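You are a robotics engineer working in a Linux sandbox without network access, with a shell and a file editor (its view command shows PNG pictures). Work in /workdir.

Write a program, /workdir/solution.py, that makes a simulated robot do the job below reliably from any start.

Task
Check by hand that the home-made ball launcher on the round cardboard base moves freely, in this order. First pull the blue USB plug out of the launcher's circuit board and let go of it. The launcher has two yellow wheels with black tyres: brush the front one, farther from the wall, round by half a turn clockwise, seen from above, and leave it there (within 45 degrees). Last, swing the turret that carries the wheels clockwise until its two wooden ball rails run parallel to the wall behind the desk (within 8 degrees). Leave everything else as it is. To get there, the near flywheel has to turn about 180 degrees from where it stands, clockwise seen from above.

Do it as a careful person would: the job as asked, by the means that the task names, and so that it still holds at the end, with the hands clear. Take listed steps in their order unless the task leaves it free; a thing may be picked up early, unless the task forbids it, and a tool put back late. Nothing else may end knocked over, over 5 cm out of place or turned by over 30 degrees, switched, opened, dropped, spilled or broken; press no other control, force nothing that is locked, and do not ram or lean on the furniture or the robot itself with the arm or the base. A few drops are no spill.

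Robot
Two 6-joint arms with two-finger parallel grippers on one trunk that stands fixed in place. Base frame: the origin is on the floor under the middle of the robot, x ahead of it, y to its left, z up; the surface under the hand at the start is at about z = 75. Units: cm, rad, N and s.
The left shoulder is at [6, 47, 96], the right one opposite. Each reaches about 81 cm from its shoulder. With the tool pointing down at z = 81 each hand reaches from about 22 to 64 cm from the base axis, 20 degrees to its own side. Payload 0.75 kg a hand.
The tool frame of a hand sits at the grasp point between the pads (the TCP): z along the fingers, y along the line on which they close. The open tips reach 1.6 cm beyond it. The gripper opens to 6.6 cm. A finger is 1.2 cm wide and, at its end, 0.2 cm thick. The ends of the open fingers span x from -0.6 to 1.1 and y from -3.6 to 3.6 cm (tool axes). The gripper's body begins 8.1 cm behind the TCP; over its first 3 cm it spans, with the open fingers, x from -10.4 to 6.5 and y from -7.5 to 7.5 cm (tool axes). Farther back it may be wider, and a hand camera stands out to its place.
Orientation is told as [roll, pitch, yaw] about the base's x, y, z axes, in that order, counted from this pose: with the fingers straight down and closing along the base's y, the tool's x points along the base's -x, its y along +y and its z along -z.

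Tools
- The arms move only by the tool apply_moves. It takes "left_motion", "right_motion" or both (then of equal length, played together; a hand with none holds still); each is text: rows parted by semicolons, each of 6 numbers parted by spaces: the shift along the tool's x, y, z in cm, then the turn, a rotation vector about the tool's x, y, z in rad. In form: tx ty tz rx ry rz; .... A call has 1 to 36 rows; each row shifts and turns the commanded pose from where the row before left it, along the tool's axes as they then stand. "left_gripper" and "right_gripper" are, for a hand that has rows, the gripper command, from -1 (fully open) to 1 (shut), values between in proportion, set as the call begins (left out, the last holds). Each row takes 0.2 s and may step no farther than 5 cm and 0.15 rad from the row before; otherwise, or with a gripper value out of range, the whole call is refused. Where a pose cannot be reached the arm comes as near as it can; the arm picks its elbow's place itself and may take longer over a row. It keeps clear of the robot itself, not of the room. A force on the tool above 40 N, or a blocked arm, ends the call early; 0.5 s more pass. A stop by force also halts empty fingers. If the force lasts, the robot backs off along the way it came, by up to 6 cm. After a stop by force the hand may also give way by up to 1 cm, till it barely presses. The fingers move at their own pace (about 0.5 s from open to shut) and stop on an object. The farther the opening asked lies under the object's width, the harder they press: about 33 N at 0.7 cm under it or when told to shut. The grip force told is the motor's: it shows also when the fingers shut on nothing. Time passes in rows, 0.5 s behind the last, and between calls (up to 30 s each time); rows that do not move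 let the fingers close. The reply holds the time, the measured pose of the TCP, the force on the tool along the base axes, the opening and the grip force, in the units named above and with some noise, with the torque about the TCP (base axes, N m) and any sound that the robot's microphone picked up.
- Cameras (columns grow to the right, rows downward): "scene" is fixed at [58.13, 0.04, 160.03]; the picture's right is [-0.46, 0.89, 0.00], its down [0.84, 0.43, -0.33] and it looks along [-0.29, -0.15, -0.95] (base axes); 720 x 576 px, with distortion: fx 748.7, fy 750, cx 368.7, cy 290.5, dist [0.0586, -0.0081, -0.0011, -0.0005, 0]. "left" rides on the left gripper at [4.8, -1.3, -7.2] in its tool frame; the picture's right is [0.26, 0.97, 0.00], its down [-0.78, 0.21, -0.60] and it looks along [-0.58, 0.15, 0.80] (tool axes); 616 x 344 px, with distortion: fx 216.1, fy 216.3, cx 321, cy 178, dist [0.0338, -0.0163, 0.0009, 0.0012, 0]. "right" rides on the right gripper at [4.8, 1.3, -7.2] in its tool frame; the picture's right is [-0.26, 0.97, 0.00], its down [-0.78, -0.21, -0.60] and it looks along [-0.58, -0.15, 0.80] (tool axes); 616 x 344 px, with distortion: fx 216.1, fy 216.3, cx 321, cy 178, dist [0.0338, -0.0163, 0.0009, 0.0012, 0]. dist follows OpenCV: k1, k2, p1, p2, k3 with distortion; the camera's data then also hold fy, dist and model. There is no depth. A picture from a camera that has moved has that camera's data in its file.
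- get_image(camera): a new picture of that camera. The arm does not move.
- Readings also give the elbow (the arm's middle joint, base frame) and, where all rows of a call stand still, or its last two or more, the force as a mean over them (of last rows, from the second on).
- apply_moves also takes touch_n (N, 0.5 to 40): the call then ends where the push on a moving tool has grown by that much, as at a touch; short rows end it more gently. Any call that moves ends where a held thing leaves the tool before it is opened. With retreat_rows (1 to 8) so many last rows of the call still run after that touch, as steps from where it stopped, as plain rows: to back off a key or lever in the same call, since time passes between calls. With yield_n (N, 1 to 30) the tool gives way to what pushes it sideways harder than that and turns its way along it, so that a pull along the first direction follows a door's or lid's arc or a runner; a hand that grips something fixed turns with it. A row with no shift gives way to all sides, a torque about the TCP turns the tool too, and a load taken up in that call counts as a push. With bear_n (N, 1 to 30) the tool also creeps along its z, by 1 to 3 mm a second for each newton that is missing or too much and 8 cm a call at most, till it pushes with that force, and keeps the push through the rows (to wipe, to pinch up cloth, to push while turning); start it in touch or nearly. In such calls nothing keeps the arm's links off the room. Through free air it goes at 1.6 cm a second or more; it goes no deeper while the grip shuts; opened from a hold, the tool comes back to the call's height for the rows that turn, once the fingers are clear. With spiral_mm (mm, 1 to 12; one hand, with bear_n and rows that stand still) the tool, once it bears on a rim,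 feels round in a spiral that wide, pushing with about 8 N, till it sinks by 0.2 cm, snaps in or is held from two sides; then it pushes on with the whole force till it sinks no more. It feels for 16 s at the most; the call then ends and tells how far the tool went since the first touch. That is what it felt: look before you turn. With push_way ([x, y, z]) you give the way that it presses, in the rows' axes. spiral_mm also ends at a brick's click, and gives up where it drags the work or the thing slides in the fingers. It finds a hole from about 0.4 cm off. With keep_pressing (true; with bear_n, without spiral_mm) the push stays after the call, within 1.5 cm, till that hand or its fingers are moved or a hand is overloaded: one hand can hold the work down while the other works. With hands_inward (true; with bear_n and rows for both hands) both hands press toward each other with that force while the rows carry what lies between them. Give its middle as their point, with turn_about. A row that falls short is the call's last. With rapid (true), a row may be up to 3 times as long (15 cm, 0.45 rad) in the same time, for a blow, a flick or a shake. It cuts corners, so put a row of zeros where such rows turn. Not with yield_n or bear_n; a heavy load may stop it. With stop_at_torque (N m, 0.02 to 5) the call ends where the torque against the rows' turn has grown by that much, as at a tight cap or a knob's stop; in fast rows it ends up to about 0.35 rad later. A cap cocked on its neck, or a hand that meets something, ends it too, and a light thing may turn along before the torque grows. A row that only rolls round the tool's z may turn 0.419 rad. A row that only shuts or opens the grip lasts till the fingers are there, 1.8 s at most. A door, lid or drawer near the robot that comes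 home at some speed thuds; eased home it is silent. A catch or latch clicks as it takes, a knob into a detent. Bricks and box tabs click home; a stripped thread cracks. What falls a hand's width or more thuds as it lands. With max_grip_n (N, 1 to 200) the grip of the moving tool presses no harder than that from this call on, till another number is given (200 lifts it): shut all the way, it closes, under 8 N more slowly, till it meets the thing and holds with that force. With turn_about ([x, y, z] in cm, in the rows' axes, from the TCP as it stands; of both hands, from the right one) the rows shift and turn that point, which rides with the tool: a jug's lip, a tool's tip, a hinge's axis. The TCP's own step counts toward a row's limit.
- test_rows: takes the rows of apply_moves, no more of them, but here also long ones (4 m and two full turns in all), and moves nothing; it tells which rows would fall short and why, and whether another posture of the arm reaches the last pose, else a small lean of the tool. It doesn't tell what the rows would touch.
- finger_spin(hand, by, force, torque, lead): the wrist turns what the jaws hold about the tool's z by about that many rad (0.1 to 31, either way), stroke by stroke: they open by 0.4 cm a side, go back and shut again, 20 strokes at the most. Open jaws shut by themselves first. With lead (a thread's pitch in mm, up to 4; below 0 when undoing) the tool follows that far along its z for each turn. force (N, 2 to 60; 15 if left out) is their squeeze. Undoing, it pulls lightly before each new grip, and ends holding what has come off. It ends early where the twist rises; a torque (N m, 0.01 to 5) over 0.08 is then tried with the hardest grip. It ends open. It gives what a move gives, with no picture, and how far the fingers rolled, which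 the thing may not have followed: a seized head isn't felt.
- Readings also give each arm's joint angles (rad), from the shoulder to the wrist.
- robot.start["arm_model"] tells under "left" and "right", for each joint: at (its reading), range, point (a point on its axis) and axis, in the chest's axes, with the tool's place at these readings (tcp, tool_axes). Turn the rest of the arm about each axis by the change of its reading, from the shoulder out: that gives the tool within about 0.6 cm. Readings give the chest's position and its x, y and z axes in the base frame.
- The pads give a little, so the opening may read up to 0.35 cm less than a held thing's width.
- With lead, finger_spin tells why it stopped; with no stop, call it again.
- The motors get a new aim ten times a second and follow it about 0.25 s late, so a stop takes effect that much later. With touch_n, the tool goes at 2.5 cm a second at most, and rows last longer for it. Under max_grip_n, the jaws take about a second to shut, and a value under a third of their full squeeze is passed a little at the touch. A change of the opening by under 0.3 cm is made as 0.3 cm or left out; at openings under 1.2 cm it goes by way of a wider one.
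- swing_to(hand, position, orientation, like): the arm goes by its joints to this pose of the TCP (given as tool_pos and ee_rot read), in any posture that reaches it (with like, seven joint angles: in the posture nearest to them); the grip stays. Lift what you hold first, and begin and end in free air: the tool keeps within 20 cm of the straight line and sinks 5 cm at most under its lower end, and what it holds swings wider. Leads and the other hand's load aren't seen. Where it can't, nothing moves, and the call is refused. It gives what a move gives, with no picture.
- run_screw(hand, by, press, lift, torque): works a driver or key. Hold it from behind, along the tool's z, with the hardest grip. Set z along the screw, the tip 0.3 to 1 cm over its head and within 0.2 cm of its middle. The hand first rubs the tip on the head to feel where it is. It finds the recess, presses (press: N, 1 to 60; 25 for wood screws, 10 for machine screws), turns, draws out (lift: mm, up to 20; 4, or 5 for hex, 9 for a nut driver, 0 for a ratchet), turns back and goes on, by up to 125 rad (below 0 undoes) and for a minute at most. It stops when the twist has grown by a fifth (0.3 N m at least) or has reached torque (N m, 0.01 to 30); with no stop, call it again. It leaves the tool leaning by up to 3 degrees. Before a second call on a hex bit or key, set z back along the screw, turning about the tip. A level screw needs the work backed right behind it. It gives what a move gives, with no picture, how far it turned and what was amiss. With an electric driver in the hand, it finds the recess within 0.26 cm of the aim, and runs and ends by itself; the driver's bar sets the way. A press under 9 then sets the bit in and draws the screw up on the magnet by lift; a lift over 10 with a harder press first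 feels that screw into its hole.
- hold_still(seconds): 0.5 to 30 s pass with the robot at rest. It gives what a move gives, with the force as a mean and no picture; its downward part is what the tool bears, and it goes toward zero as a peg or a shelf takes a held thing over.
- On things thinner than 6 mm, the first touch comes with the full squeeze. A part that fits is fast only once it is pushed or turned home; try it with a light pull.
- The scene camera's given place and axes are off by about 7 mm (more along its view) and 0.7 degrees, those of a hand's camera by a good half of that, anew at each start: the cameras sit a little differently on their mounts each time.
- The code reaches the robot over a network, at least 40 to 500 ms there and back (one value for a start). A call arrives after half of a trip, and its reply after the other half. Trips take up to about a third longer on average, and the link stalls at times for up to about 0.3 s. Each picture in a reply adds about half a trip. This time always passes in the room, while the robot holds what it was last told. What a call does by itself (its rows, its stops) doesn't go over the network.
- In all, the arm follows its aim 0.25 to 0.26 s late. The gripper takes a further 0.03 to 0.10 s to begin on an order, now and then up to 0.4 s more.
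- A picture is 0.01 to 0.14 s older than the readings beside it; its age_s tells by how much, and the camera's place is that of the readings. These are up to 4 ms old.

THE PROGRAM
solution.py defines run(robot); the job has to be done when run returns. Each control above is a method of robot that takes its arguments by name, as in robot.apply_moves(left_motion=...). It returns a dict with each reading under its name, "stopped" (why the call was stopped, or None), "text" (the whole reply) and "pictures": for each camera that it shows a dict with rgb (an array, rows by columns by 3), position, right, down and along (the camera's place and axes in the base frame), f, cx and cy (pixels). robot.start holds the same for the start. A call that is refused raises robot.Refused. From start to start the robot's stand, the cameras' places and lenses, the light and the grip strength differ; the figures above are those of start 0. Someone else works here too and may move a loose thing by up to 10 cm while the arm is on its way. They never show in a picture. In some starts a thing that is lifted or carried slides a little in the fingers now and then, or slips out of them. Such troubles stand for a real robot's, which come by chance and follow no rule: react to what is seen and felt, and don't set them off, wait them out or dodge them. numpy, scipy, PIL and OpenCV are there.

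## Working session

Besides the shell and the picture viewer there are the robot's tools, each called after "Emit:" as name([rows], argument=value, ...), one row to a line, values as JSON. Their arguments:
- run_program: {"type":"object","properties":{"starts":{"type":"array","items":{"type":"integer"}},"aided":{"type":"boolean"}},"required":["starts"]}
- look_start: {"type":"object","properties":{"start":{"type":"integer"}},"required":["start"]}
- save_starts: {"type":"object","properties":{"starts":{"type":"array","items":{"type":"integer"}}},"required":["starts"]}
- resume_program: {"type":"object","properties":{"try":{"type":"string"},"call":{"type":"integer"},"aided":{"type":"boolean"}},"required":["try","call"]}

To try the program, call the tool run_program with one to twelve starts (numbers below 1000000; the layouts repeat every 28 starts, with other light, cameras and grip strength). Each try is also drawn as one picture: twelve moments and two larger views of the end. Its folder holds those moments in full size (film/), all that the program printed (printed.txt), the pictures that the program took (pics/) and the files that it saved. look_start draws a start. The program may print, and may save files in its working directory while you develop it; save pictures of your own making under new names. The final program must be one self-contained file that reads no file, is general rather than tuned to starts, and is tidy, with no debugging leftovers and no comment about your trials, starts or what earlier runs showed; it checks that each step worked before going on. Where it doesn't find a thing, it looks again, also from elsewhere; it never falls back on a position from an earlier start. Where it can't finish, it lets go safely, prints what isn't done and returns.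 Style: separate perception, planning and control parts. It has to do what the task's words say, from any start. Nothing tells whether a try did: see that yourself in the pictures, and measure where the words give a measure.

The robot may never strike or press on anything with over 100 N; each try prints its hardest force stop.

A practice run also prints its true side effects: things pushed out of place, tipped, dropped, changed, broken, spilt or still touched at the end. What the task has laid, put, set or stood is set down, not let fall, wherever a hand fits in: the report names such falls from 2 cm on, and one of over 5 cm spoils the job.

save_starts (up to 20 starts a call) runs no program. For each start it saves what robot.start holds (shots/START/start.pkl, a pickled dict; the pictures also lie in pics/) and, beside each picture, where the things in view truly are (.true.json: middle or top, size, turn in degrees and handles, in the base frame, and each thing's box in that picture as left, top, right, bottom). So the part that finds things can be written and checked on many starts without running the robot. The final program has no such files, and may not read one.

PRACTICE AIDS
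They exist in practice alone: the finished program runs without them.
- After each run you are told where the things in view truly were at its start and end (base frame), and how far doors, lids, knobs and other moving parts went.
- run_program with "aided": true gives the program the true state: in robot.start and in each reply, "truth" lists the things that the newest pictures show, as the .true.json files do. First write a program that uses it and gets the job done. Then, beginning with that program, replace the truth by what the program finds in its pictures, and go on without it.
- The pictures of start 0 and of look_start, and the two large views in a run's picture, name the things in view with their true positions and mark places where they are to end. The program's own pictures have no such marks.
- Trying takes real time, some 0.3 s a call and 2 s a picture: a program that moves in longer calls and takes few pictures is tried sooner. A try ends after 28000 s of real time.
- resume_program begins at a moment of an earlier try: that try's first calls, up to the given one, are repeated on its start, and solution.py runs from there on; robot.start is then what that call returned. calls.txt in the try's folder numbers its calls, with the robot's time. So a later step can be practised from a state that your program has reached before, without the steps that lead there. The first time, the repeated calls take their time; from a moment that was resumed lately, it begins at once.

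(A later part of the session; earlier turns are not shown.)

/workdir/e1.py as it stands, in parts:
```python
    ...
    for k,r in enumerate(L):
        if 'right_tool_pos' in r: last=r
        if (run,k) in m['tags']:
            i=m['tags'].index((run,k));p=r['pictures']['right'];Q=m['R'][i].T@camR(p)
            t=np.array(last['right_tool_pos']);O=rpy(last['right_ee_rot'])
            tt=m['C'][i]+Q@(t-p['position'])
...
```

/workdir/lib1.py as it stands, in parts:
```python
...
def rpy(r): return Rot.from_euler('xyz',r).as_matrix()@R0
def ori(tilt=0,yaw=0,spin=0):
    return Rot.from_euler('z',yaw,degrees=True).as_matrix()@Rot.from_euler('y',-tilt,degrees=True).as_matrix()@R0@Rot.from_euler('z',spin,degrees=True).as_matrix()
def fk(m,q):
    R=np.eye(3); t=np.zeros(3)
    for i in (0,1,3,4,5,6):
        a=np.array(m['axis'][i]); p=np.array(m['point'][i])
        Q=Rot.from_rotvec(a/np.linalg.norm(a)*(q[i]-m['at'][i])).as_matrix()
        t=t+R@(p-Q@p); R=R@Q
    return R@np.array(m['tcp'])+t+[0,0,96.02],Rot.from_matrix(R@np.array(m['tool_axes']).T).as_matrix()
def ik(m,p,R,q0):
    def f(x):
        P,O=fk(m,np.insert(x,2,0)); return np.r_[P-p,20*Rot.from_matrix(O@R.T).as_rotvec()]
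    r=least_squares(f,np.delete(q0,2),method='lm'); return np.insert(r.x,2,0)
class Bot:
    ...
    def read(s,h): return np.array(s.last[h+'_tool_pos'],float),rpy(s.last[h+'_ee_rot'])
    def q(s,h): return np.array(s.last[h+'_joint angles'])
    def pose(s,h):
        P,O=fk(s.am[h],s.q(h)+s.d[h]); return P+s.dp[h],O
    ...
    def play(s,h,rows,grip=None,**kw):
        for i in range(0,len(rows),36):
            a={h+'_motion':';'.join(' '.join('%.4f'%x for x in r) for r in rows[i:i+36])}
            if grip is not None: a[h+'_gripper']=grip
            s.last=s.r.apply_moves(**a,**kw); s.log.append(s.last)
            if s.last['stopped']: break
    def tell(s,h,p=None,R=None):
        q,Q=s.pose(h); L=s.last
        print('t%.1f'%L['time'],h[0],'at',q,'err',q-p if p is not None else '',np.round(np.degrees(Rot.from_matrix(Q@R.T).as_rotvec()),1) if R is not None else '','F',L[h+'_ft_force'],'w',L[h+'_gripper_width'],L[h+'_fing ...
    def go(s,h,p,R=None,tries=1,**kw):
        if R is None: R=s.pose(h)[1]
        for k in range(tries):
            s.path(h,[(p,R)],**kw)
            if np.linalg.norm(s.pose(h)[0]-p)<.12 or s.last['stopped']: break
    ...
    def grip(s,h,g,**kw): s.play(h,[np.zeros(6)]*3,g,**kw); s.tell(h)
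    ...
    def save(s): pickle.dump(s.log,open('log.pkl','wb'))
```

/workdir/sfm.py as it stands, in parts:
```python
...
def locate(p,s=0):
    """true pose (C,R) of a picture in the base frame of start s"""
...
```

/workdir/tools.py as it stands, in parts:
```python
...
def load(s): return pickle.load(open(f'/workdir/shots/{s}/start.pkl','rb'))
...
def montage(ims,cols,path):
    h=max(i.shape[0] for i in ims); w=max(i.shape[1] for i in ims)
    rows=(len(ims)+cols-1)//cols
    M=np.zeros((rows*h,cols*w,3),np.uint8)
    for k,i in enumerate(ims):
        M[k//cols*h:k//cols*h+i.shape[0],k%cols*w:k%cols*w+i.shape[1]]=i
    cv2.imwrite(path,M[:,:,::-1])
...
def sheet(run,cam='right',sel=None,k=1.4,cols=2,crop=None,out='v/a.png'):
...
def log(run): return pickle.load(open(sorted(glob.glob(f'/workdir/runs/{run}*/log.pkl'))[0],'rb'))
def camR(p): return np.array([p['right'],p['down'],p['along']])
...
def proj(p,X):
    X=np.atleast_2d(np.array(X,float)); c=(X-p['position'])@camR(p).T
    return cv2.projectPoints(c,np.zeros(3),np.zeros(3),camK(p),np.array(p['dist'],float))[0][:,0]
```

```bash
cd /workdir; cut -c1-200 runs/006*/printed.txt | sed "s/('usb plug[^)]*)),//"; python3 -c "
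from tools import *
sheet('006',sel=range(1,12,2),k=1,cols=3,out='v/b.png');sheet('006','left',sel=range(1,4),k=1,cols=3)
cv2.imwrite('v/a.png',np.vstack([cv2.imread('v/a.png'),cv2.imread('v/b.png')]))"
```

```text
t6.2 l at [32.91 11.72 92.88] err [-0.09 -0.28  0.88] [-1.6 -0.5  0.3] F [-1.2, -2.1, 4.6] w 6.59 0.0  
   pic left [ ('near flywheel', [48.1, 0.1, 90.0], -0.0), ('launcher turret', [49.3, 12.1, 97.4], 20.0)]
t7.7 l at [35.97 13.34 85.08] err [-0.03  0.34  0.08] [ 0.7 -0.   0.1] F [-3.7, 2.4, 5.9] w 6.59 0.2  
   pic left [ ('near flywheel', [48.1, 0.1, 90.0], -0.0), ('launcher turret', [49.3, 12.1, 97.4], 20.0)]
t9.5 l at [39.95 14.07 80.71] err [-0.05  0.07 -0.29] [ 0.2  0.4 -0.1] F [-6.8, 9.3, 6.5] w 0.0 25.7  
   pic left [ ('near flywheel', [48.1, 0.1, 90.0], -0.0), ('launcher turret', [49.3, 12.1, 97.4], 20.0), ('ball launcher', [55.0, 3.8, 79.9], (-92.0, 0))]
   pic scene [ ('near flywheel', [48.1, 0.1, 90.0], -0.0), ('launcher turret', [49.3, 12.1, 97.4], 20.0), ('ball launcher', [55.0, 3.8, 79.9], (-92.0, 0))
t11.8 l at [30.33 19.75 91.16] err [ 0.33 -0.25 -0.84] [ 0.7  0.3 -0.2] F [4.6, -11.1, -6.6] w 0.0 25.3  
t18.5 r at [37.77 -8.42 96.84] err [-0.23 -0.42 -0.16] [-0.4 -0.3 -0.4] F [-7.4, -9.5, -1.4] w 6.59 0.1  
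t20.1 r at [47.48 -0.02 97.08] err [-0.04  0.28  0.22] [0.4 0.2 0.4] F [-13.6, -15.0, -2.8] w 6.59 0.1  
t21.0 r at [47.8  -0.12 97.22] err [0.28 0.19 0.36] [ 0.3 -0.2 -0.1] F [-4.7, -7.0, 2.1] w 6.59 0.0  
   pic right [ ('near flywheel', [48.1, 0.1, 90.0], -0.0), ('launcher turret', [49.3, 12.1, 97.4], 20.0), ('ball launcher', [55.0, 3.8, 79.9], (-92.0, 0))
t22.2 r at [48.32 -2.6  93.18] err [-0.09  0.15 -1.18] [-1.   0.5 -0. ] F [9.8, 11.2, 1.3] w 0.0 25.6  
t23.1 r at [48.45 -2.88 93.1 ] err [ 0.04 -0.13 -1.25] [-0.8  1.   0. ] F [13.0, 15.5, -3.7] w 0.0 25.6  
   pic right [ ('near flywheel', [48.1, 0.1, 90.0], -0.0), ('launcher turret', [49.3, 12.1, 97.4], 20.0), ('ball launcher', [55.0, 3.8, 79.9], (-92.0, 0))
t24.2 r at [48.44 -2.88 93.19] err   F [13.1, 15.3, -1.8] w 0.0 26.0  
t25.0 r at [48.45 -2.85 93.16] err   F [12.7, 13.8, -0.5] w 0.0 25.7  
t25.9 r at [48.47 -2.82 93.12] err   F [11.0, 12.6, 1.1] w 0.0 26.4  
t26.7 r at [48.48 -2.76 93.12] err   F [9.1, 10.8, 0.8] w 0.0 25.8  
t27.6 r at [48.47 -2.74 93.06] err   F [7.7, 9.0, 2.3] w 0.0 25.8  
t28.4 r at [48.4  -2.79 92.87] err   F [7.0, 9.2, 3.3] w 0.0 25.9  
t29.2 r at [48.47 -2.74 92.95] err   F [5.9, 7.7, 3.8] w 0.0 25.9  
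t30.1 r at [48.51 -2.67 93.01] err   F [4.9, 5.5, 4.7] w 0.0 25.7  
   pic right [ ('near flywheel', [48.1, 0.1, 90.0], -0.0), ('launcher turret', [49.3, 12.1, 97.4], 20.0), ('ball launcher', [55.0, 3.8, 79.9], (-92.0, 0))
   pic scene [ ('near flywheel', [48.1, 0.1, 90.0], -0.0), ('launcher turret', [49.3, 12.1, 97.4], 20.0), ('ball launcher', [55.0, 3.8, 79.9], (-92.0, 0))
t31.8 r at [47.57 -2.97 92.57] err [ 0.5  -0.1  -0.28] [ 0.7 -0.3  0.3] F [12.3, 13.4, 3.8] w 0.0 25.6  
   pic right [ ('near flywheel', [48.1, 0.1, 90.0], -18.8), ('launcher turret', [49.3, 12.1, 97.4], 20.0), ('ball launcher', [55.0, 3.8, 79.9], (-92.0, 0)
t33.2 r at [46.34 -2.41 92.46] err [ 0.49 -0.11 -0.39] [ 0.8 -0.3  0.3] F [11.0, 12.1, 1.3] w 0.0 25.8  
   pic right [ ('near flywheel', [48.0, 0.3, 90.0], -42.4), ('launcher turret', [49.7, 12.3, 97.4], 17.9), ('ball launcher', [55.0, 3.8, 79.9], (-92.0, 0)
t34.7 r at [45.24 -1.55 92.58] err [ 0.16 -0.35 -0.28] [ 0.9 -0.4  0.4] F [-3.2, -8.6, -1.2] w 0.0 25.4  
   pic right [ ('near flywheel', [48.0, 0.3, 90.0], -69.3), ('launcher turret', [49.7, 12.3, 97.4], 17.6), ('ball launcher', [55.0, 3.8, 79.9], (-92.0, 0)
t36.2 r at [45.05 -0.23 93.03] err [ 0.09 -0.37  0.18] [ 1.1 -0.7  0.3] F [-10.4, -16.0, 0.1] w 0.0 25.6  
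   pic right [ ('near flywheel', [48.0, 0.3, 90.0], -70.7), ('launcher turret', [49.7, 12.3, 97.4], 17.6), ('ball launcher', [55.0, 3.8, 79.9], (-92.0, 0)
t37.6 r at [45.66  0.91 93.06] err [ 0.13 -0.46  0.2 ] [ 1.2 -0.7 -0.1] F [-10.8, -17.6, 0.2] w 0.0 26.3  
   pic right [ ('near flywheel', [48.0, 0.3, 90.0], -70.7), ('launcher turret', [49.7, 12.3, 97.4], 17.6), ('ball launcher', [55.0, 3.8, 79.9], (-92.0, 0)
t39.1 r at [46.5   1.95 93.03] err [-0.13 -0.19  0.17] [ 1.1 -0.6  0. ] F [-12.4, -16.7, -0.8] w 0.0 25.5  
   pic right [ ('near flywheel', [48.0, 0.3, 90.0], -70.7), ('launcher turret', [49.7, 12.3, 97.4], 17.6), ('ball launcher', [55.0, 3.8, 79.9], (-92.0, 0)
t40.7 r at [46.58  1.79 94.23] err   F [-1.0, -0.9, -9.3] w 0.0 25.8  
t42.4 r at [46.6   1.82 94.45] err   F [-1.8, 0.2, -9.2] w 6.59 0.1  
   pic right [ ('near flywheel', [48.0, 0.3, 90.0], -70.7), ('launcher turret', [49.7, 12.3, 97.4], 17.6), ('ball launcher', [55.0, 3.8, 79.9], (-92.0, 0)
t44.5 r at [ 36.27 -12.05  98.98] err [ 0.27 -0.05  0.98] [ 1.2 -1.2 -0.8] F [9.0, 11.9, 0.2] w 6.59 0.0  
```

View /workdir/v/a.png

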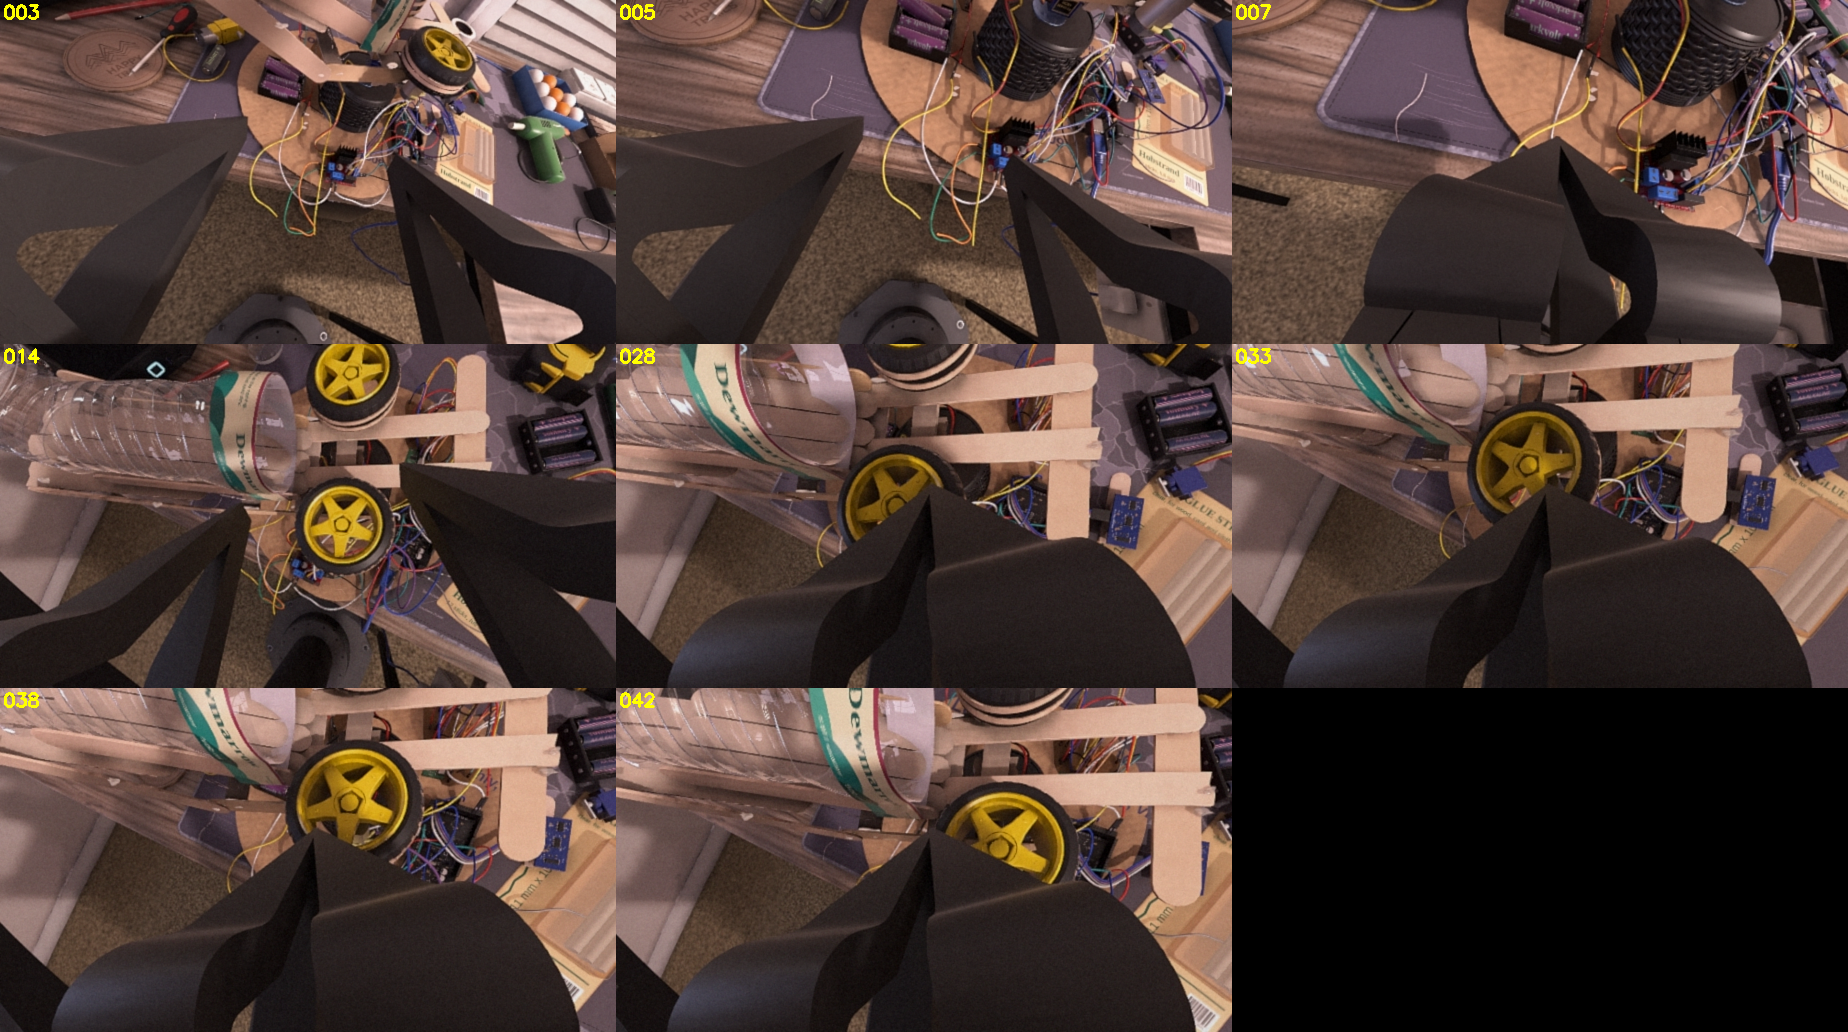

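```bash
cd /workdir; cat lib1.py > solution.py; cat >> solution.py <<'E'
def run(robot):
    b=Bot(robot); rng=np.random.default_rng(1); out=[]
    for h,sg,cs in(('left',1,[([32,20,90],ori(55,0,180))]),('right',-1,[([36,-12,86],ori(55,0,-180)),([46,-6,99],ori(45,35,-180))])):
        m=b.am[h]; cmd=list(b.read(h)); qc=b.q(h)
        def send(p1,Rb,n=None,hold=0):
            nonlocal qc
            p0,Ra=cmd; rv=Rot.from_matrix(Ra.T@Rb).as_rotvec()
            n=n or max(1,int(np.ceil(max(np.linalg.norm(p1-p0)/3,np.linalg.norm(rv)/.14))))
            rows=[np.r_[(Ra@Rot.from_rotvec(rv*k/n).as_matrix()).T@(p1-p0)/n,rv/n] for k in range(n)]
            b.play(h,rows+[np.zeros(6)]*hold); cmd[:]=p1,Rb; qc=ik(m,p1,Rb,b.q(h))
            out.append((h,qc.copy(),b.q(h),p1,Rb,b.last))
        send(np.array([32.,sg*16,98]),ori(30));send(np.array([32.,sg*16,96]),ori(50,0,sg*90))
        for p,R in cs:
            send(np.array(p,float),R); q0=qc.copy()
            for a in [1,1,1,0,-1,-1,-1,-1,-1,-1,0,1,1,1,1,1,1,-3,-3,3]:
                d=a*np.array([.008,.008,0,-.012,.02,.02,.02])
                send(*fk(m,qc+d),n=2)
            for k in range(8):
                send(*fk(m,q0+rng.uniform(-1,1,7)*np.array([.04,.04,0,.06,.1,.1,.1])),n=3,hold=3*(k%2))
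        if h=='left': send(np.array([28.,28,96]),ori(55,0,180))
    pickle.dump(out,open('id.pkl','wb'))
E
```

```text
(no output)
```

Emit:
run_program(starts=[0,2], aided=true)

```text
start 0: the program ran to its end; ended at 120 s after 92 calls; force stops 0; side effects: none; picture: runs/007_start0/film.png
truly, at the start (base frame, cm): usb plug middle [45.3, -5.9, 76.7], turned -90.0 degrees; near flywheel middle [48.1, 0.1, 90.0], turned to -0.0 degrees (shut 0.0, open 360.0); launcher turret middle [49.3, 12.1, 97.4], turned to 20.0 degrees (shut 0.0, open 30.0); jumper wire middle [46.5, -5.7, 83.3]; jumper wire middle [47.0, -6.9, 83.2]; jumper wire middle [47.9, -0.2, 81.0]; jumper wire middle [37.3, 7.7, 74.6]; jumper wire middle [42.9, 6.5, 76.6]; hot glue stick middle [51.8, -23.9, 76.3], turned -16.0 degrees; hot glue stick middle [52.1, -22.7, 76.3], turned -16.0 degrees; jumper wire middle [37.0, 8.6, 74.1]; hot glue stick middle [52.4, -21.5, 76.3], turned -16.0 degrees; far flywheel middle [58.0, 3.6, 90.2], turned to -0.0 degrees (shut 0.0, open 360.0); jumper wire middle [42.5, 10.1, 75.9]; jumper wire middle [49.6, -16.1, 76.2]; jumper wire middle [45.2, -14.2, 75.5]
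truly, at the end (base frame, cm): usb plug middle [45.3, -5.9, 76.7], turned -90.0 degrees; near flywheel middle [48.1, 0.1, 90.0], turned to -0.0 degrees (shut 0.0, open 360.0); launcher turret middle [49.3, 12.1, 97.4], turned to 20.0 degrees (shut 0.0, open 30.0); jumper wire middle [46.5, -5.7, 83.3]; jumper wire middle [47.0, -6.9, 83.2]; far flywheel middle [58.0, 3.6, 90.2], turned to -0.0 degrees (shut 0.0, open 360.0); jumper wire middle [47.9, -0.2, 81.0]; jumper wire middle [44.2, -5.0, 77.6]; jumper wire middle [43.4, -4.9, 76.3]; jumper wire middle [43.6, -1.9, 75.8]; sensor lead middle [52.9, -8.6, 77.9]; sensor lead middle [53.2, -8.6, 78.0]; sensor lead middle [53.4, -8.6, 78.0]; sensor lead middle [53.6, -8.6, 78.0]; jumper wire middle [42.9, 6.5, 76.6]; ball launcher middle [55.0, 3.8, 79.9], turned -92.0 degrees
truly, parts that move: near flywheel turns from 0 (shut) to 360 (open) degrees: -0 at the start, -0 to -0 on the way, -0 at the end; launcher turret turns from 0 (shut) to 30 (open) degrees: 20 at the start, 20 to 20 on the way, 20 at the end; far flywheel turns from 0 (shut) to 360 (open) degrees: -0 at the start, -0 to -0 on the way, -0 at the end

start 2: the program ran to its end; ended at 132 s after 92 calls; force stops 0; side effects: none; picture: runs/007_start2/film.png
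truly, at the start (base frame, cm): usb plug middle [50.3, -0.9, 76.7], turned -90.0 degrees; near flywheel middle [53.1, 5.1, 90.0], turned to -0.0 degrees (shut 0.0, open 360.0); launcher turret middle [54.3, 17.1, 97.4], turned to 20.0 degrees (shut 0.0, open 30.0); jumper wire middle [42.3, 12.7, 74.6]; jumper wire middle [42.0, 13.6, 74.1]; jumper wire middle [47.9, 11.5, 76.6]; jumper wire middle [52.0, -1.9, 83.2]; jumper wire middle [51.5, -0.7, 83.3]; jumper wire middle [47.5, 15.1, 75.9]; jumper wire middle [52.9, 4.8, 81.0]; jumper wire middle [46.8, 17.7, 75.2]; jumper wire middle [50.2, -9.2, 75.5]; jumper wire middle [48.6, 3.1, 75.8]; jumper wire middle [49.2, 0.0, 77.6]; jumper wire middle [48.4, 0.1, 76.3]; far flywheel middle [63.0, 8.6, 90.2], turned to -0.0 degrees (shut 0.0, open 360.0)
truly, at the end (base frame, cm): usb plug middle [50.3, -0.9, 76.7], turned -90.0 degrees; near flywheel middle [53.1, 5.1, 90.0], turned to -0.0 degrees (shut 0.0, open 360.0); launcher turret middle [54.3, 17.1, 97.4], turned to 20.0 degrees (shut 0.0, open 30.0); jumper wire middle [51.5, -0.7, 83.3]; jumper wire middle [52.0, -1.9, 83.2]; jumper wire middle [52.9, 4.8, 81.0]; jumper wire middle [49.2, 0.0, 77.6]; jumper wire middle [48.4, 0.1, 76.3]; jumper wire middle [50.2, -9.2, 75.5]; far flywheel middle [63.0, 8.6, 90.2], turned to -0.0 degrees (shut 0.0, open 360.0); sensor lead middle [57.9, -3.6, 77.9]; sensor lead middle [58.2, -3.6, 78.0]; sensor lead middle [58.4, -3.6, 78.0]; sensor lead middle [58.6, -3.6, 78.0]; jumper wire middle [48.6, 3.1, 75.8]; jumper wire middle [54.6, -11.1, 76.2]
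truly, parts that move: near flywheel turns from 0 (shut) to 360 (open) degrees: -0 at the start, -0 to -0 on the way, -0 at the end; launcher turret turns from 0 (shut) to 30 (open) degrees: 20 at the start, 20 to 20 on the way, 20 at the end; far flywheel turns from 0 (shut) to 360 (open) degrees: -0 at the start, -0 to -0 on the way, -0 at the end
```

```bash
cd /workdir; ls runs; python3 -c "import matplotlib" ; cat > e2.py <<'E'
from lib1 import *
import glob
np.set_printoptions(precision=0,suppress=True,linewidth=170)
for f in sorted(glob.glob('runs/*/id.pkl'))[:1]:
    o=pickle.load(open(f,'rb'));prev=None
    for h,qc,q,p,R,L in o:
        if h=='right' and prev is not None: print(np.delete(qc-prev[0],2)*1e3,np.delete(q-prev[1],2)*1e3,np.delete(qc-q,2)*1e3)
        prev=qc,q
E
python3 e2.py
```

```text
003_start0
004_start0
005_start0
006_start0
007_start0
007_start2
[-189.  336. -662.  664.   28. 2423.] [-171.  315. -663.  681.   56. 2416.] [  3.  18.   4.  -5. -10.   5.]
[  145.    37.   196.  -526.   -55. -1026.] [  145.    56.   197.  -534.   -54. -1013.] [  3.  -1.   3.   3. -11.  -8.]
[  -39.   382.   -98.  -320.   -82. -1189.] [  -37.   370.   -87.  -318.   -82. -1192.] [  1.  11.  -8.   2. -10.  -5.]
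[  8.   8. -12.  20.  20.  20.] [  2.   7. -12.  19.  10.   7.] [ 7. 12. -8.  3. -0.  8.]
[  8.   8. -12.  20.  20.  20.] [  9.   9. -12.  18.  20.  26.] [ 6. 11. -8.  5. -0.  2.]
[  8.   8. -12.  20.  20.  20.] [  8.  11. -14.  14.  22.  27.] [ 6.  8. -6. 11. -2. -5.]
[ 0. -0.  0.  0.  0. -0.] [0. 0. 0. 0. 0. 0.] [ 6.  8. -6. 11. -2. -5.]
[ -8.  -8.  12. -20. -20. -20.] [ -3.   0.   0. -14. -12. -18.] [  1.   0.   6.   5. -10.  -7.]
[ -8.  -8.  12. -20. -20. -20.] [ -9.   0.   7. -14. -21. -22.] [ 2. -8. 11. -1. -9. -5.]
[ -8.  -8.  12. -20. -20. -20.] [ -5.   0.  12. -25. -19. -20.] [ -1. -16.  11.   4. -10.  -5.]
[ -8.  -8.  12. -20. -20. -20.] [ -9.   0.  14. -19. -19. -24.] [ -0. -24.   9.   3. -11.  -1.]
[ -8.  -8.  12. -20. -20. -20.] [ -9.  -2.  10. -17. -20. -16.] [  1. -30.  11.  -0. -11.  -5.]
[ -8.  -8.  12. -20. -20. -20.] [ -5.  -9.  16. -26. -17. -14.] [ -2. -29.   7.   6. -14. -11.]
[-0. -0.  0.  0. -0. -0.] [0. 0. 0. 0. 0. 0.] [ -2. -29.   7.   6. -14. -11.]
[  8.   8. -12.  20.  20.  20.] [ 0. -2.  0. 22.  9.  7.] [  6. -19.  -5.   4.  -3.   2.]
[  8.   8. -12.  20.  20.  20.] [  7.   0. -10.  16.  15.  16.] [  7. -11.  -7.   8.   2.   6.]
[  8.   8. -12.  20.  20.  20.] [  7.   0. -11.  18.  21.  26.] [ 8. -3. -8. 10.  1.  0.]
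[  8.   8. -12.  20.  20.  20.] [  9.   0. -16.  24.  23.  16.] [ 7.  5. -4.  6. -2.  4.]
[  8.   8. -12.  20.  20.  20.] [ 10.   7. -12.  17.  23.  21.] [ 5.  6. -4.  9. -5.  3.]
[  8.   8. -12.  20.  20.  20.] [  5.   9. -10.  16.  19.  26.] [ 8.  5. -6. 13. -4. -3.]
[-24. -24.  36. -60. -60. -60.] [-13.   0.  21. -52. -51. -51.] [ -3. -19.   9.   5. -13. -12.]
[-24. -24.  36. -60. -60. -60.] [-27. -14.  35. -58. -62. -66.] [ -0. -29.  10.   3. -11.  -6.]
[ 24.  24. -36.  60.  60.  60.] [ 18.   0. -20.  53.  52.  56.] [ 6. -5. -6. 10. -3. -2.]
[ 28.  29.  -3. -45. -99.  29.] [ 26.  16.  -7. -35. -89.  21.] [  8.   8.  -2.  -1. -13.   6.]
[-11.  -2. -31.  73. 160.  64.] [ -4.   1. -29.  62. 150.  73.] [ 1.  5. -4. 10. -3. -3.]
[ -46.  -28.   25.  -10. -156.  -58.] [ -45.   -1.   12.   -8. -147.  -54.] [  1. -22.   9.   8. -12.  -7.]
[ 61.  28.  29. -69. 149. -92.] [ 54.   1.  26. -65. 138. -93.] [ 8.  4. 11.  5. -2. -6.]
[ -7. -61. -60.  26. -90.  96.] [  0. -29. -38.  23. -78.  91.] [  1. -28. -10.   8. -14.  -1.]
[-52.  27.  12.   9. -42. -12.] [-50.   0.  -2.  12. -47. -15.] [-1. -1.  4.  5. -9.  2.]
[ 16.  26.  20.  89. 105.  35.] [10. 16. 16. 87. 97. 34.] [ 5.  9.  8.  7. -1.  3.]
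[  -3.  -15.   68. -125.  -75. -147.] [   0.    0.   66. -125.  -64. -137.] [  2.  -5.  10.   7. -12.  -7.]
[ -329.  -133.  -482.  1076.  -335. -1679.] [ -325.  -133.  -447.  1052.  -365. -1662.] [ -2.  -5. -25.  31.  18. -24.]
[  8.   8. -12.  20.  20.  20.] [  2.   0. -22.  31.  31.   5.] [  4.   3. -15.  20.   7.  -9.]
[  8.   8. -12.  20.  20.  20.] [  7.   0. -11.  28.  16.  14.] [  5.  11. -16.  12.  11.  -3.]
[  8.   8. -12.  20.  20.  20.] [ 9.  5. -9. 18. 18. 21.] [  4.  14. -19.  14.  13.  -4.]
[ 0. -0.  0. -0.  0.  0.] [ 0.  0. -1.  0.  1.  0.] [  4.  14. -18.  14.  12.  -4.]
[ -8.  -8.  12. -20. -20. -20.] [ -2.   2.  -4.  -9.  -7. -16.] [-2.  4. -2.  3. -1. -8.]
[ -8.  -8.  12. -20. -20. -20.] [ -7.   0.   0. -23. -10. -17.] [ -3.  -4.  10.   6. -11. -11.]
[ -8.  -8.  12. -20. -20. -20.] [ -9.   0.  21. -15. -33. -23.] [ -2. -12.   1.   1.   2.  -8.]
[ -8.  -8.  12. -20. -20. -20.] [ -7.   0.  11. -25. -11. -17.] [ -3. -20.   2.   6.  -7. -11.]
[ -8.  -8.  12. -20. -20. -20.] [ -8.   0.   8. -28. -19. -18.] [ -3. -28.   6.  14.  -8. -13.]
[ -8.  -8.  12. -20. -20. -20.] [ -9.  -7.  14. -12. -28. -19.] [ -2. -29.   4.   6.  -0. -14.]
[-0.  0.  0. -0. -0.  0.] [0. 0. 2. 0. 0. 0.] [ -2. -29.   2.   6.  -0. -14.]
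[  8.   8. -12.  20.  20.  20.] [ 5. -2.  0.  5. 21. 23.] [  1. -19. -10.  21.  -1. -17.]
[  8.   8. -12.  20.  20.  20.] [  5.   0. -14.  37.  17.   3.] [  4. -11.  -8.   4.   2.   0.]
[  8.   8. -12.  20.  20.  20.] [ 13.   0. -10.   9.  23.  32.] [ -1.  -3. -10.  15.  -1. -12.]
[  8.   8. -12.  20.  20.  20.] [  5.   0. -13.  26.  21.  14.] [ 2.  5. -9.  9. -2. -6.]
[  8.   8. -12.  20.  20.  20.] [  7.   2. -10.  16.  14.  21.] [  3.  11. -11.  13.   4.  -7.]
[  8.   8. -12.  20.  20.  20.] [  7.   9. -14.  29.  19.  10.] [ 4. 10. -9.  4.  5.  3.]
[-24. -24.  36. -60. -60. -60.] [-18.   0.  17. -56. -49. -52.] [ -2. -14.  10.   0.  -6.  -5.]
[-24. -24.  36. -60. -60. -60.] [-22.  -7.  40. -69. -61. -53.] [ -4. -31.   6.   9.  -5. -12.]
[ 24.  24. -36.  60.  60.  60.] [ 19.  -2. -24.  59.  60.  51.] [ 1. -5. -6. 10. -5. -3.]
[-19.  21. -45. -25. -16.  33.] [-17.   5. -40. -19. -16.  30.] [ -1.  11. -11.   5.  -5.   0.]
[ 16. -14.  72.  -2.   5. -59.] [ 10.   2.  56.  -4.  -2. -54.] [ 5. -5.  5.  6.  2. -5.]
[-28. -31. -49. -10.  26. 121.] [-19.  -4. -35. -14.  21. 117.] [ -4. -32.  -9.  10.   7.  -1.]
[ 53.  47.  34. 121.  23. -94.] [ 49.   6.  23. 114.  28. -82.] [  0.   9.   2.  17.   2. -14.]
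[-56. -24. -56. -82.  19. -41.] [-53.   0. -41. -68.  21. -44.] [ -3. -15. -13.   3.  -0. -11.]
[ 55.   3. 100. -21. -98. 110.] [ 53.   0.  86. -33. -94. 115.] [ -0. -12.   1.  15.  -4. -15.]
[-52.  17. -69. -34. 109. -91.] [-47.   0. -58. -21. 106. -99.] [ -5.   4. -10.   2.  -1.  -8.]
[ 68.  -9.  15.  15. -89. 110.] [ 64.   0.   4.   0. -80. 117.] [ -1.  -4.   2.  17. -10. -14.]Traceback (most recent call last):
  File "<string>", line 1, in <module>
    import matplotlib
ModuleNotFoundError: No module named 'matplotlib'
```

```bash
cd /workdir; cat > e2.py <<'E'
from lib1 import *
from sfm import *
import glob
np.set_printoptions(precision=1,suppress=True,linewidth=170)
for f in sorted(glob.glob('runs/*/id.pkl')):
    o=pickle.load(open(f,'rb'));am=load(int(f.split('start')[1].split('/')[0]))['arm_model']
    for hh in('left','right'):
        oo=[x for x in o if x[0]==hh]
        for a,b in((3,31),(32,60)):
            if b>len(oo)+1: continue
            dq=np.array([np.delete(oo[i][2]-oo[i-1][2],2) for i in range(a,b)]);e=np.array([np.delete(oo[i][1]-oo[i][2],2) for i in range(a,b)])*1e3
            print(f,hh,'up',np.array([np.median(e[dq[:,j]>.004,j]) for j in range(6)]),'down',np.array([np.median(e[dq[:,j]<-.004,j]) for j in range(6)]),'fk err',np.mean([fk(am[hh],x[2])[0]-x[5][hh+'_tool_pos'] for x in oo[a:b]],0)*10)
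np.set_printoptions(precision=2)
def errs(run,hand,s=0):
    for k,r in enumerate(log(run)):
        if hand+'_tool_pos' in r: last=r
        if hand in r['pictures']:
            p=r['pictures'][hand];l=locate(p,s)
            if l is None: continue
            Q=l[1].T@camR(p);t=np.array(last[hand+'_tool_pos']);tt=l[0]+Q@(t-p['position'])
            print(k,l[2],t,'tcp true',tt,'err',tt-t,np.degrees(Rot.from_matrix(Q).as_rotvec()))
errs('006','left');errs('006','right')
E
python3 e2.py
```

```text
runs/007_start0/id.pkl left up [ 4.5 19.5  3.9  5.2  2.4 -1.9] down [ -3.  -12.8  -9.9   1.5  -4.9 -10.4] fk err [0.1 0.1 0.3]
runs/007_start0/id.pkl right up [ 6.5  8.3  9.8  7.5 -2.3  2.3] down [ -0.5 -28.7  -5.8   4.  -11.3  -6. ] fk err [ 0.1 -0.   0. ]
runs/007_start0/id.pkl right up [ 2.3 10.1  2.9 13.5  1.8 -5.6] down [ -2.7 -31.4 -10.    6.5  -5.2 -10.6] fk err [0.1 0.  0. ]
runs/007_start2/id.pkl left up [ 3.5 14.2  9.2  4.6  0.1  0.3] down [ -1.1 -14.3  -6.6  -2.6  -8.   -8.3] fk err [-0.  -0.   0.3]
runs/007_start2/id.pkl right up [ 4.6 10.4  9.9 10.3 -1.2 -5.8] down [ -2.9 -25.6  -6.1   3.4  -9.6 -10.6] fk err [-0.1  0.   0. ]
runs/007_start2/id.pkl right up [ 2.9 13.   5.4  9.7  6.5 -3.1] down [ -3.2 -25.1 -11.6   1.2  -0.5  -9.1] fk err [-0.1  0.1 -0. ]
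1 106 [32.93 11.78 92.82] tcp true [32.86 10.35 93.54] err [-0.07 -1.43  0.72] [-2.01 -0.91 -1.56]
3 91 [35.98 13.36 85.06] tcp true [35.85 11.81 85.56] err [-0.13 -1.55  0.5 ] [-1.87 -0.68 -1.68]
5 22 [39.92 14.1  80.66] tcp true [39.78 12.43 81.06] err [-0.14 -1.67  0.4 ] [-1.71 -0.62 -1.89]
11 177 [47.68 -0.94 97.16] tcp true [47.75  0.08 96.9 ] err [ 0.07  1.02 -0.26] [-4.73 -4.03  3.25]
14 90 [48.43 -3.75 93.23] tcp true [48.41 -2.67 92.9 ] err [-0.02  1.08 -0.33] [-4.63 -3.66  3.96]
23 69 [48.59 -3.7  93.05] tcp true [48.5  -2.61 92.8 ] err [-0.09  1.09 -0.25] [-4.29 -3.74  3.99]
26 82 [47.62 -3.99 92.6 ] tcp true [47.38 -2.86 92.21] err [-0.24  1.13 -0.39] [-4.4  -4.18  4.2 ]
28 68 [46.44 -3.41 92.53] tcp true [46.27 -2.35 92.22] err [-0.17  1.06 -0.31] [-4.2  -4.06  4.25]
30 58 [45.34 -2.61 92.51] tcp true [45.28 -1.37 92.24] err [-0.06  1.24 -0.27] [-4.52 -3.96  4.18]
32 50 [45.07 -1.28 92.86] tcp true [45.   -0.11 92.64] err [-0.07  1.17 -0.22] [-4.32 -4.09  4.08]
34 29 [45.72 -0.06 92.95] tcp true [45.64  1.1  92.78] err [-0.08  1.16 -0.17] [-4.37 -4.17  3.9 ]
36 19 [46.5   1.03 92.99] tcp true [46.88  2.59 92.68] err [ 0.38  1.56 -0.31] [-5.3  -3.41  3.11]
39 116 [46.53  1.01 94.37] tcp true [46.55  2.04 94.11] err [ 0.02  1.03 -0.26] [-4.55 -4.21  3.43]
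```

```bash
cd /workdir; cat > e3.py <<'E'
from lib1 import *
from tools import *
def jac(m,q):
    P,O=fk(m,q);J=[]
    for i in(0,1,3,4,5,6):
        d=np.zeros(7);d[i]=1e-5;P1,O1=fk(m,q+d);J.append(np.r_[(P1-P)/100,Rot.from_matrix(O1@O.T).as_rotvec()]/1e-5)
    return np.array(J).T
for f in sorted(glob.glob('runs/*/id.pkl')):
    o=pickle.load(open(f,'rb'));am=load(int(f.split('start')[1].split('/')[0]))['arm_model']
    for h in('left','right'):
        oo=[x for x in o if x[0]==h][3:31]
        e=np.array([np.delete(x[1]-x[2],2) for x in oo]);T=np.array([jac(am[h],x[2]).T@np.r_[x[5][h+'_ft_force'],x[5][h+'_wrist_torque']] for x in oo])
        print(h,'kp',np.array([np.polyfit(e[:,j],-T[:,j],1)[0] for j in range(6)]),'corr',np.array([np.corrcoef(e[:,j],-T[:,j])[0,1] for j in range(6)]),'tau range',T.min(0),T.max(0))
ims=[]
for s in range(12):
    p=load(s)['pictures']['right'];i=cv2.resize(p['rgb'][95:195,215:435],None,fx=2,fy=2,interpolation=cv2.INTER_CUBIC).copy()
    S=load(s);O=rpy(S['right_ee_rot'])
    for y in(-1,1):
        for x in(-.6,0,.6):
            u=proj(p,S['right_tool_pos']+O@[x,y*3.3,1.6])[0];cv2.circle(i,tuple(((u-[215,95]+.25)*2).round().astype(int).tolist()),2,(0,255,0),-1)
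    cv2.putText(i,'%d f%.0f c%.0f,%.0f'%(s,p['f'],p['cx'],p['cy']),(3,15),0,.5,(255,255,0));ims.append((255*(i/255)**.7).astype(np.uint8))
montage(ims,4,'v/a.png')
E
python3 e3.py
```

```text
left kp [ 375.01   80.41  327.86  -28.24 -190.63    8.34] corr [ 0.78  0.84  0.88 -0.16 -0.63  0.64] tau range [-2.38 -2.02 -2.68 -0.78 -1.99 -0.12] [2.38 3.56 3.57 1.11 1.82 0.15]
right kp [ 435.07   95.15  361.7  -108.1  -188.48   11.22] corr [ 0.8   0.85  0.96 -0.45 -0.63  0.66] tau range [-2.8  -2.41 -3.09 -1.   -2.53 -0.12] [2.85 3.76 3.74 1.16 2.31 0.13]
left kp [ 430.52   75.8   346.81  -74.68 -201.94    5.71] corr [ 0.75  0.77  0.97 -0.5  -0.61  0.35] tau range [-2.37 -2.4  -3.29 -1.01 -2.19 -0.13] [2.69 3.43 3.63 1.16 1.88 0.14]
right kp [ 499.93   93.34  336.82  -93.53 -198.34   14.73] corr [ 0.92  0.83  0.95 -0.53 -0.63  0.52] tau range [-2.78 -2.33 -3.26 -1.   -2.43 -0.15] [2.45 3.86 3.76 1.13 2.22 0.18]
```

View /workdir/v/a.png

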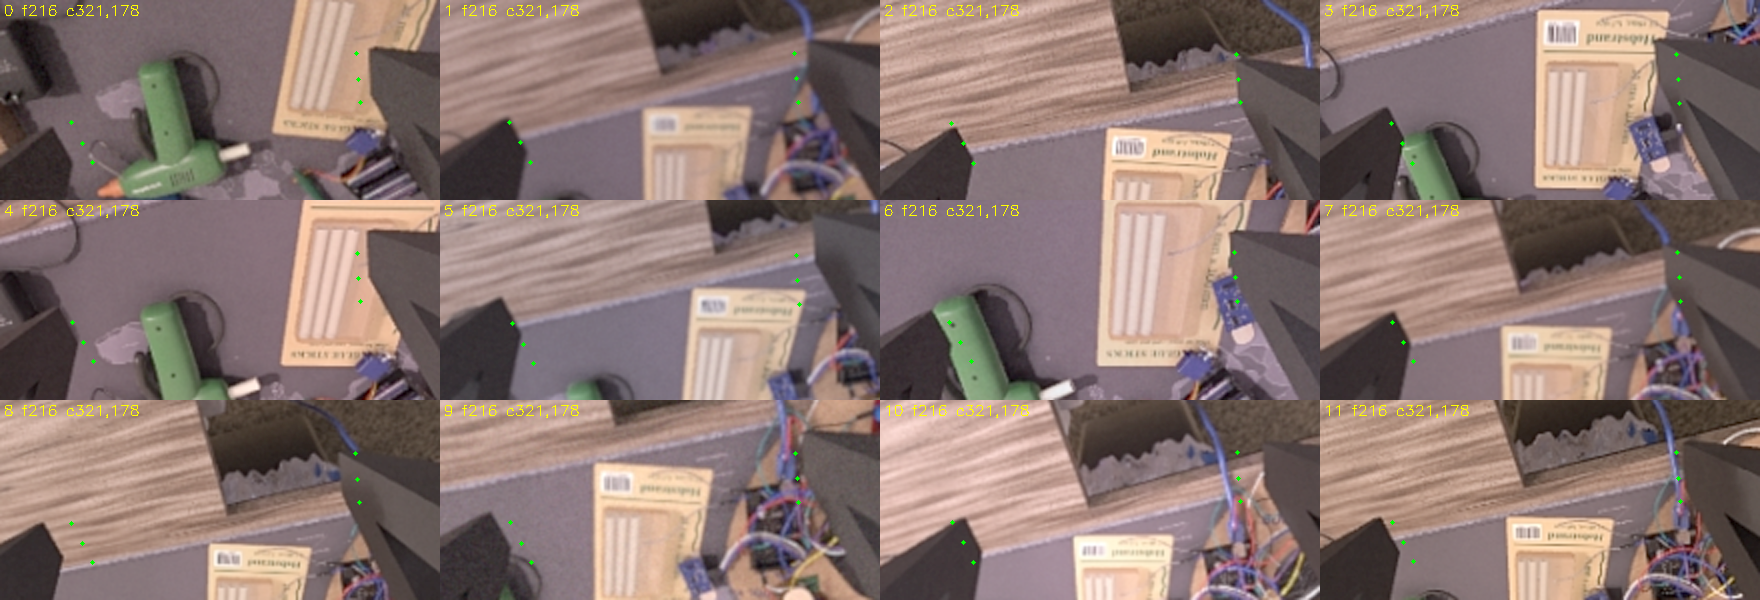

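```bash
cd /workdir; cat lib1.py > lib2.py; cat >> lib2.py <<'E'
BAND=np.array([.003,.018,0,.008,.003,.004,.004])
class Bot2(Bot):
    def __init__(s,robot,am=None):
        super().__init__(robot,am); s.lead={h:np.zeros(7) for h in('left','right')}; s.dp['left']=np.array([-.14,-1.7,.4]); s.dp['right']=np.array([.1,.3,-.2])
    def path(s,h,pts,grip=None,step=3,turn=.12,hold=0,contact=False,**kw):
        m=s.am[h]; q=s.q(h); p0,Ra=s.pose(h); qs=[q]
        for p,R in pts:
            p=np.array(p,float); rv=Rot.from_matrix(Ra.T@R).as_rotvec()
            n=max(1,int(np.ceil(max(np.linalg.norm(p-p0)/step,np.linalg.norm(rv)/turn))))
            for k in range(1,n+1): qs.append(ik(m,p0+(p-p0)*k/n-s.dp[h],Ra@Rot.from_rotvec(rv*k/n).as_matrix(),qs[-1]+s.d[h])-s.d[h])
            p0,Ra=p,R
        lead=s.lead[h]; aims=[q+lead]
        for a,b in zip(qs,qs[1:]):
            new=np.where(abs(b-a)>3e-4,np.sign(b-a)*BAND,np.clip(lead,-BAND,BAND))
            if abs(new-lead).max()>.01: aims.append(a+new)
            lead=new; aims.append(b+lead)
        P=[fk(m,a) for a in aims]
        rows=[np.r_[A.T@(b-a),Rot.from_matrix(A.T@B).as_rotvec()] for (a,A),(b,B) in zip(P,P[1:])]
        s.play(h,rows+[np.zeros(6)]*hold,grip,**kw)
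        s.lead[h]=aims[-1]-s.q(h)
        if not contact: s.lead[h]=np.clip(s.lead[h],-BAND,BAND)
        if s.last['stopped']: s.lead[h]*=0
        s.tell(h,p,R)
    def pic(s,c):
        r=s.r.get_image(camera=c); s.log.append(r)
        print('   pic',c,*[(t['name'].split()[-1],t['centre'],t.get('now',(t.get('yaw'),t.get('tilt')))) for t in r.get('truth',[]) if t['name'] in('usb plug','near flywheel','launcher turret','ball launcher')])
        return r['pictures'][c]
E
cat lib2.py > solution.py; cat >> solution.py <<'E'
def run(robot):
    b=Bot2(robot)
    L=ori(55,0,180)
    b.path('left',[([28,14,102],ori(30)),([30,14,98],ori(50,0,90)),([33,14,90],L)],grip=1)
    b.path('right',[([36,-14,97],ori(30)),([36,-12,94],ori(50,0,-90)),([36,-10,92],ori(55,0,-180))],grip=0.1)
    O=ori(58,0,-180)
    b.go('left',[42,13.8,80],L,tries=2)
    b.go('left',[45.5,13.8,77.7],L,tries=2,step=1)
    b.pic('left')
    b.go('right',[41,-5.9,81],O,tries=2)
    b.pic('right')
    b.go('left',[45.5,13.8,76.4],L,step=.4,contact=True)
    down=b.pose('left')[1].T@[0,0,-1]
    b.play('left',[np.zeros(6)]*8,bear_n=15,push_way=down.tolist(),keep_pressing=True);b.tell('left');print(b.last['text'].split('\n')[:3],b.last['text'].split('\n')[-3:])
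    b.pic('left')
    b.go('right',[44.2,-5.9,79],O,tries=2,step=1)
    b.pic('right')
    b.go('right',[44.5,-5.9,77.0],O,step=.5)
    b.pic('right')
    b.grip('right',1)
    b.pic('right')
    p,O=b.pose('right')
    for k in range(1,6):
        b.go('right',p-[.5*k,0,0],O,step=.2,contact=True);b.tell('left')
        b.pic('right')
    b.grip('right',0.1)
    b.pic('right')
    b.go('right',b.pose('right')[0]+[-.5,0,3],O,step=1)
    b.pic('right')
    b.go('right',[38,-6,84],O)
    b.pic('right')
    b.go('left',b.pose('left')[0]+[-1,0,3],L,step=.6)
    b.go('left',[34,16,86],L)
    robot.hold_still(seconds=5)
    b.pic('right');b.pic('scene')
    b.save()
E
```

```text
(no output)
```

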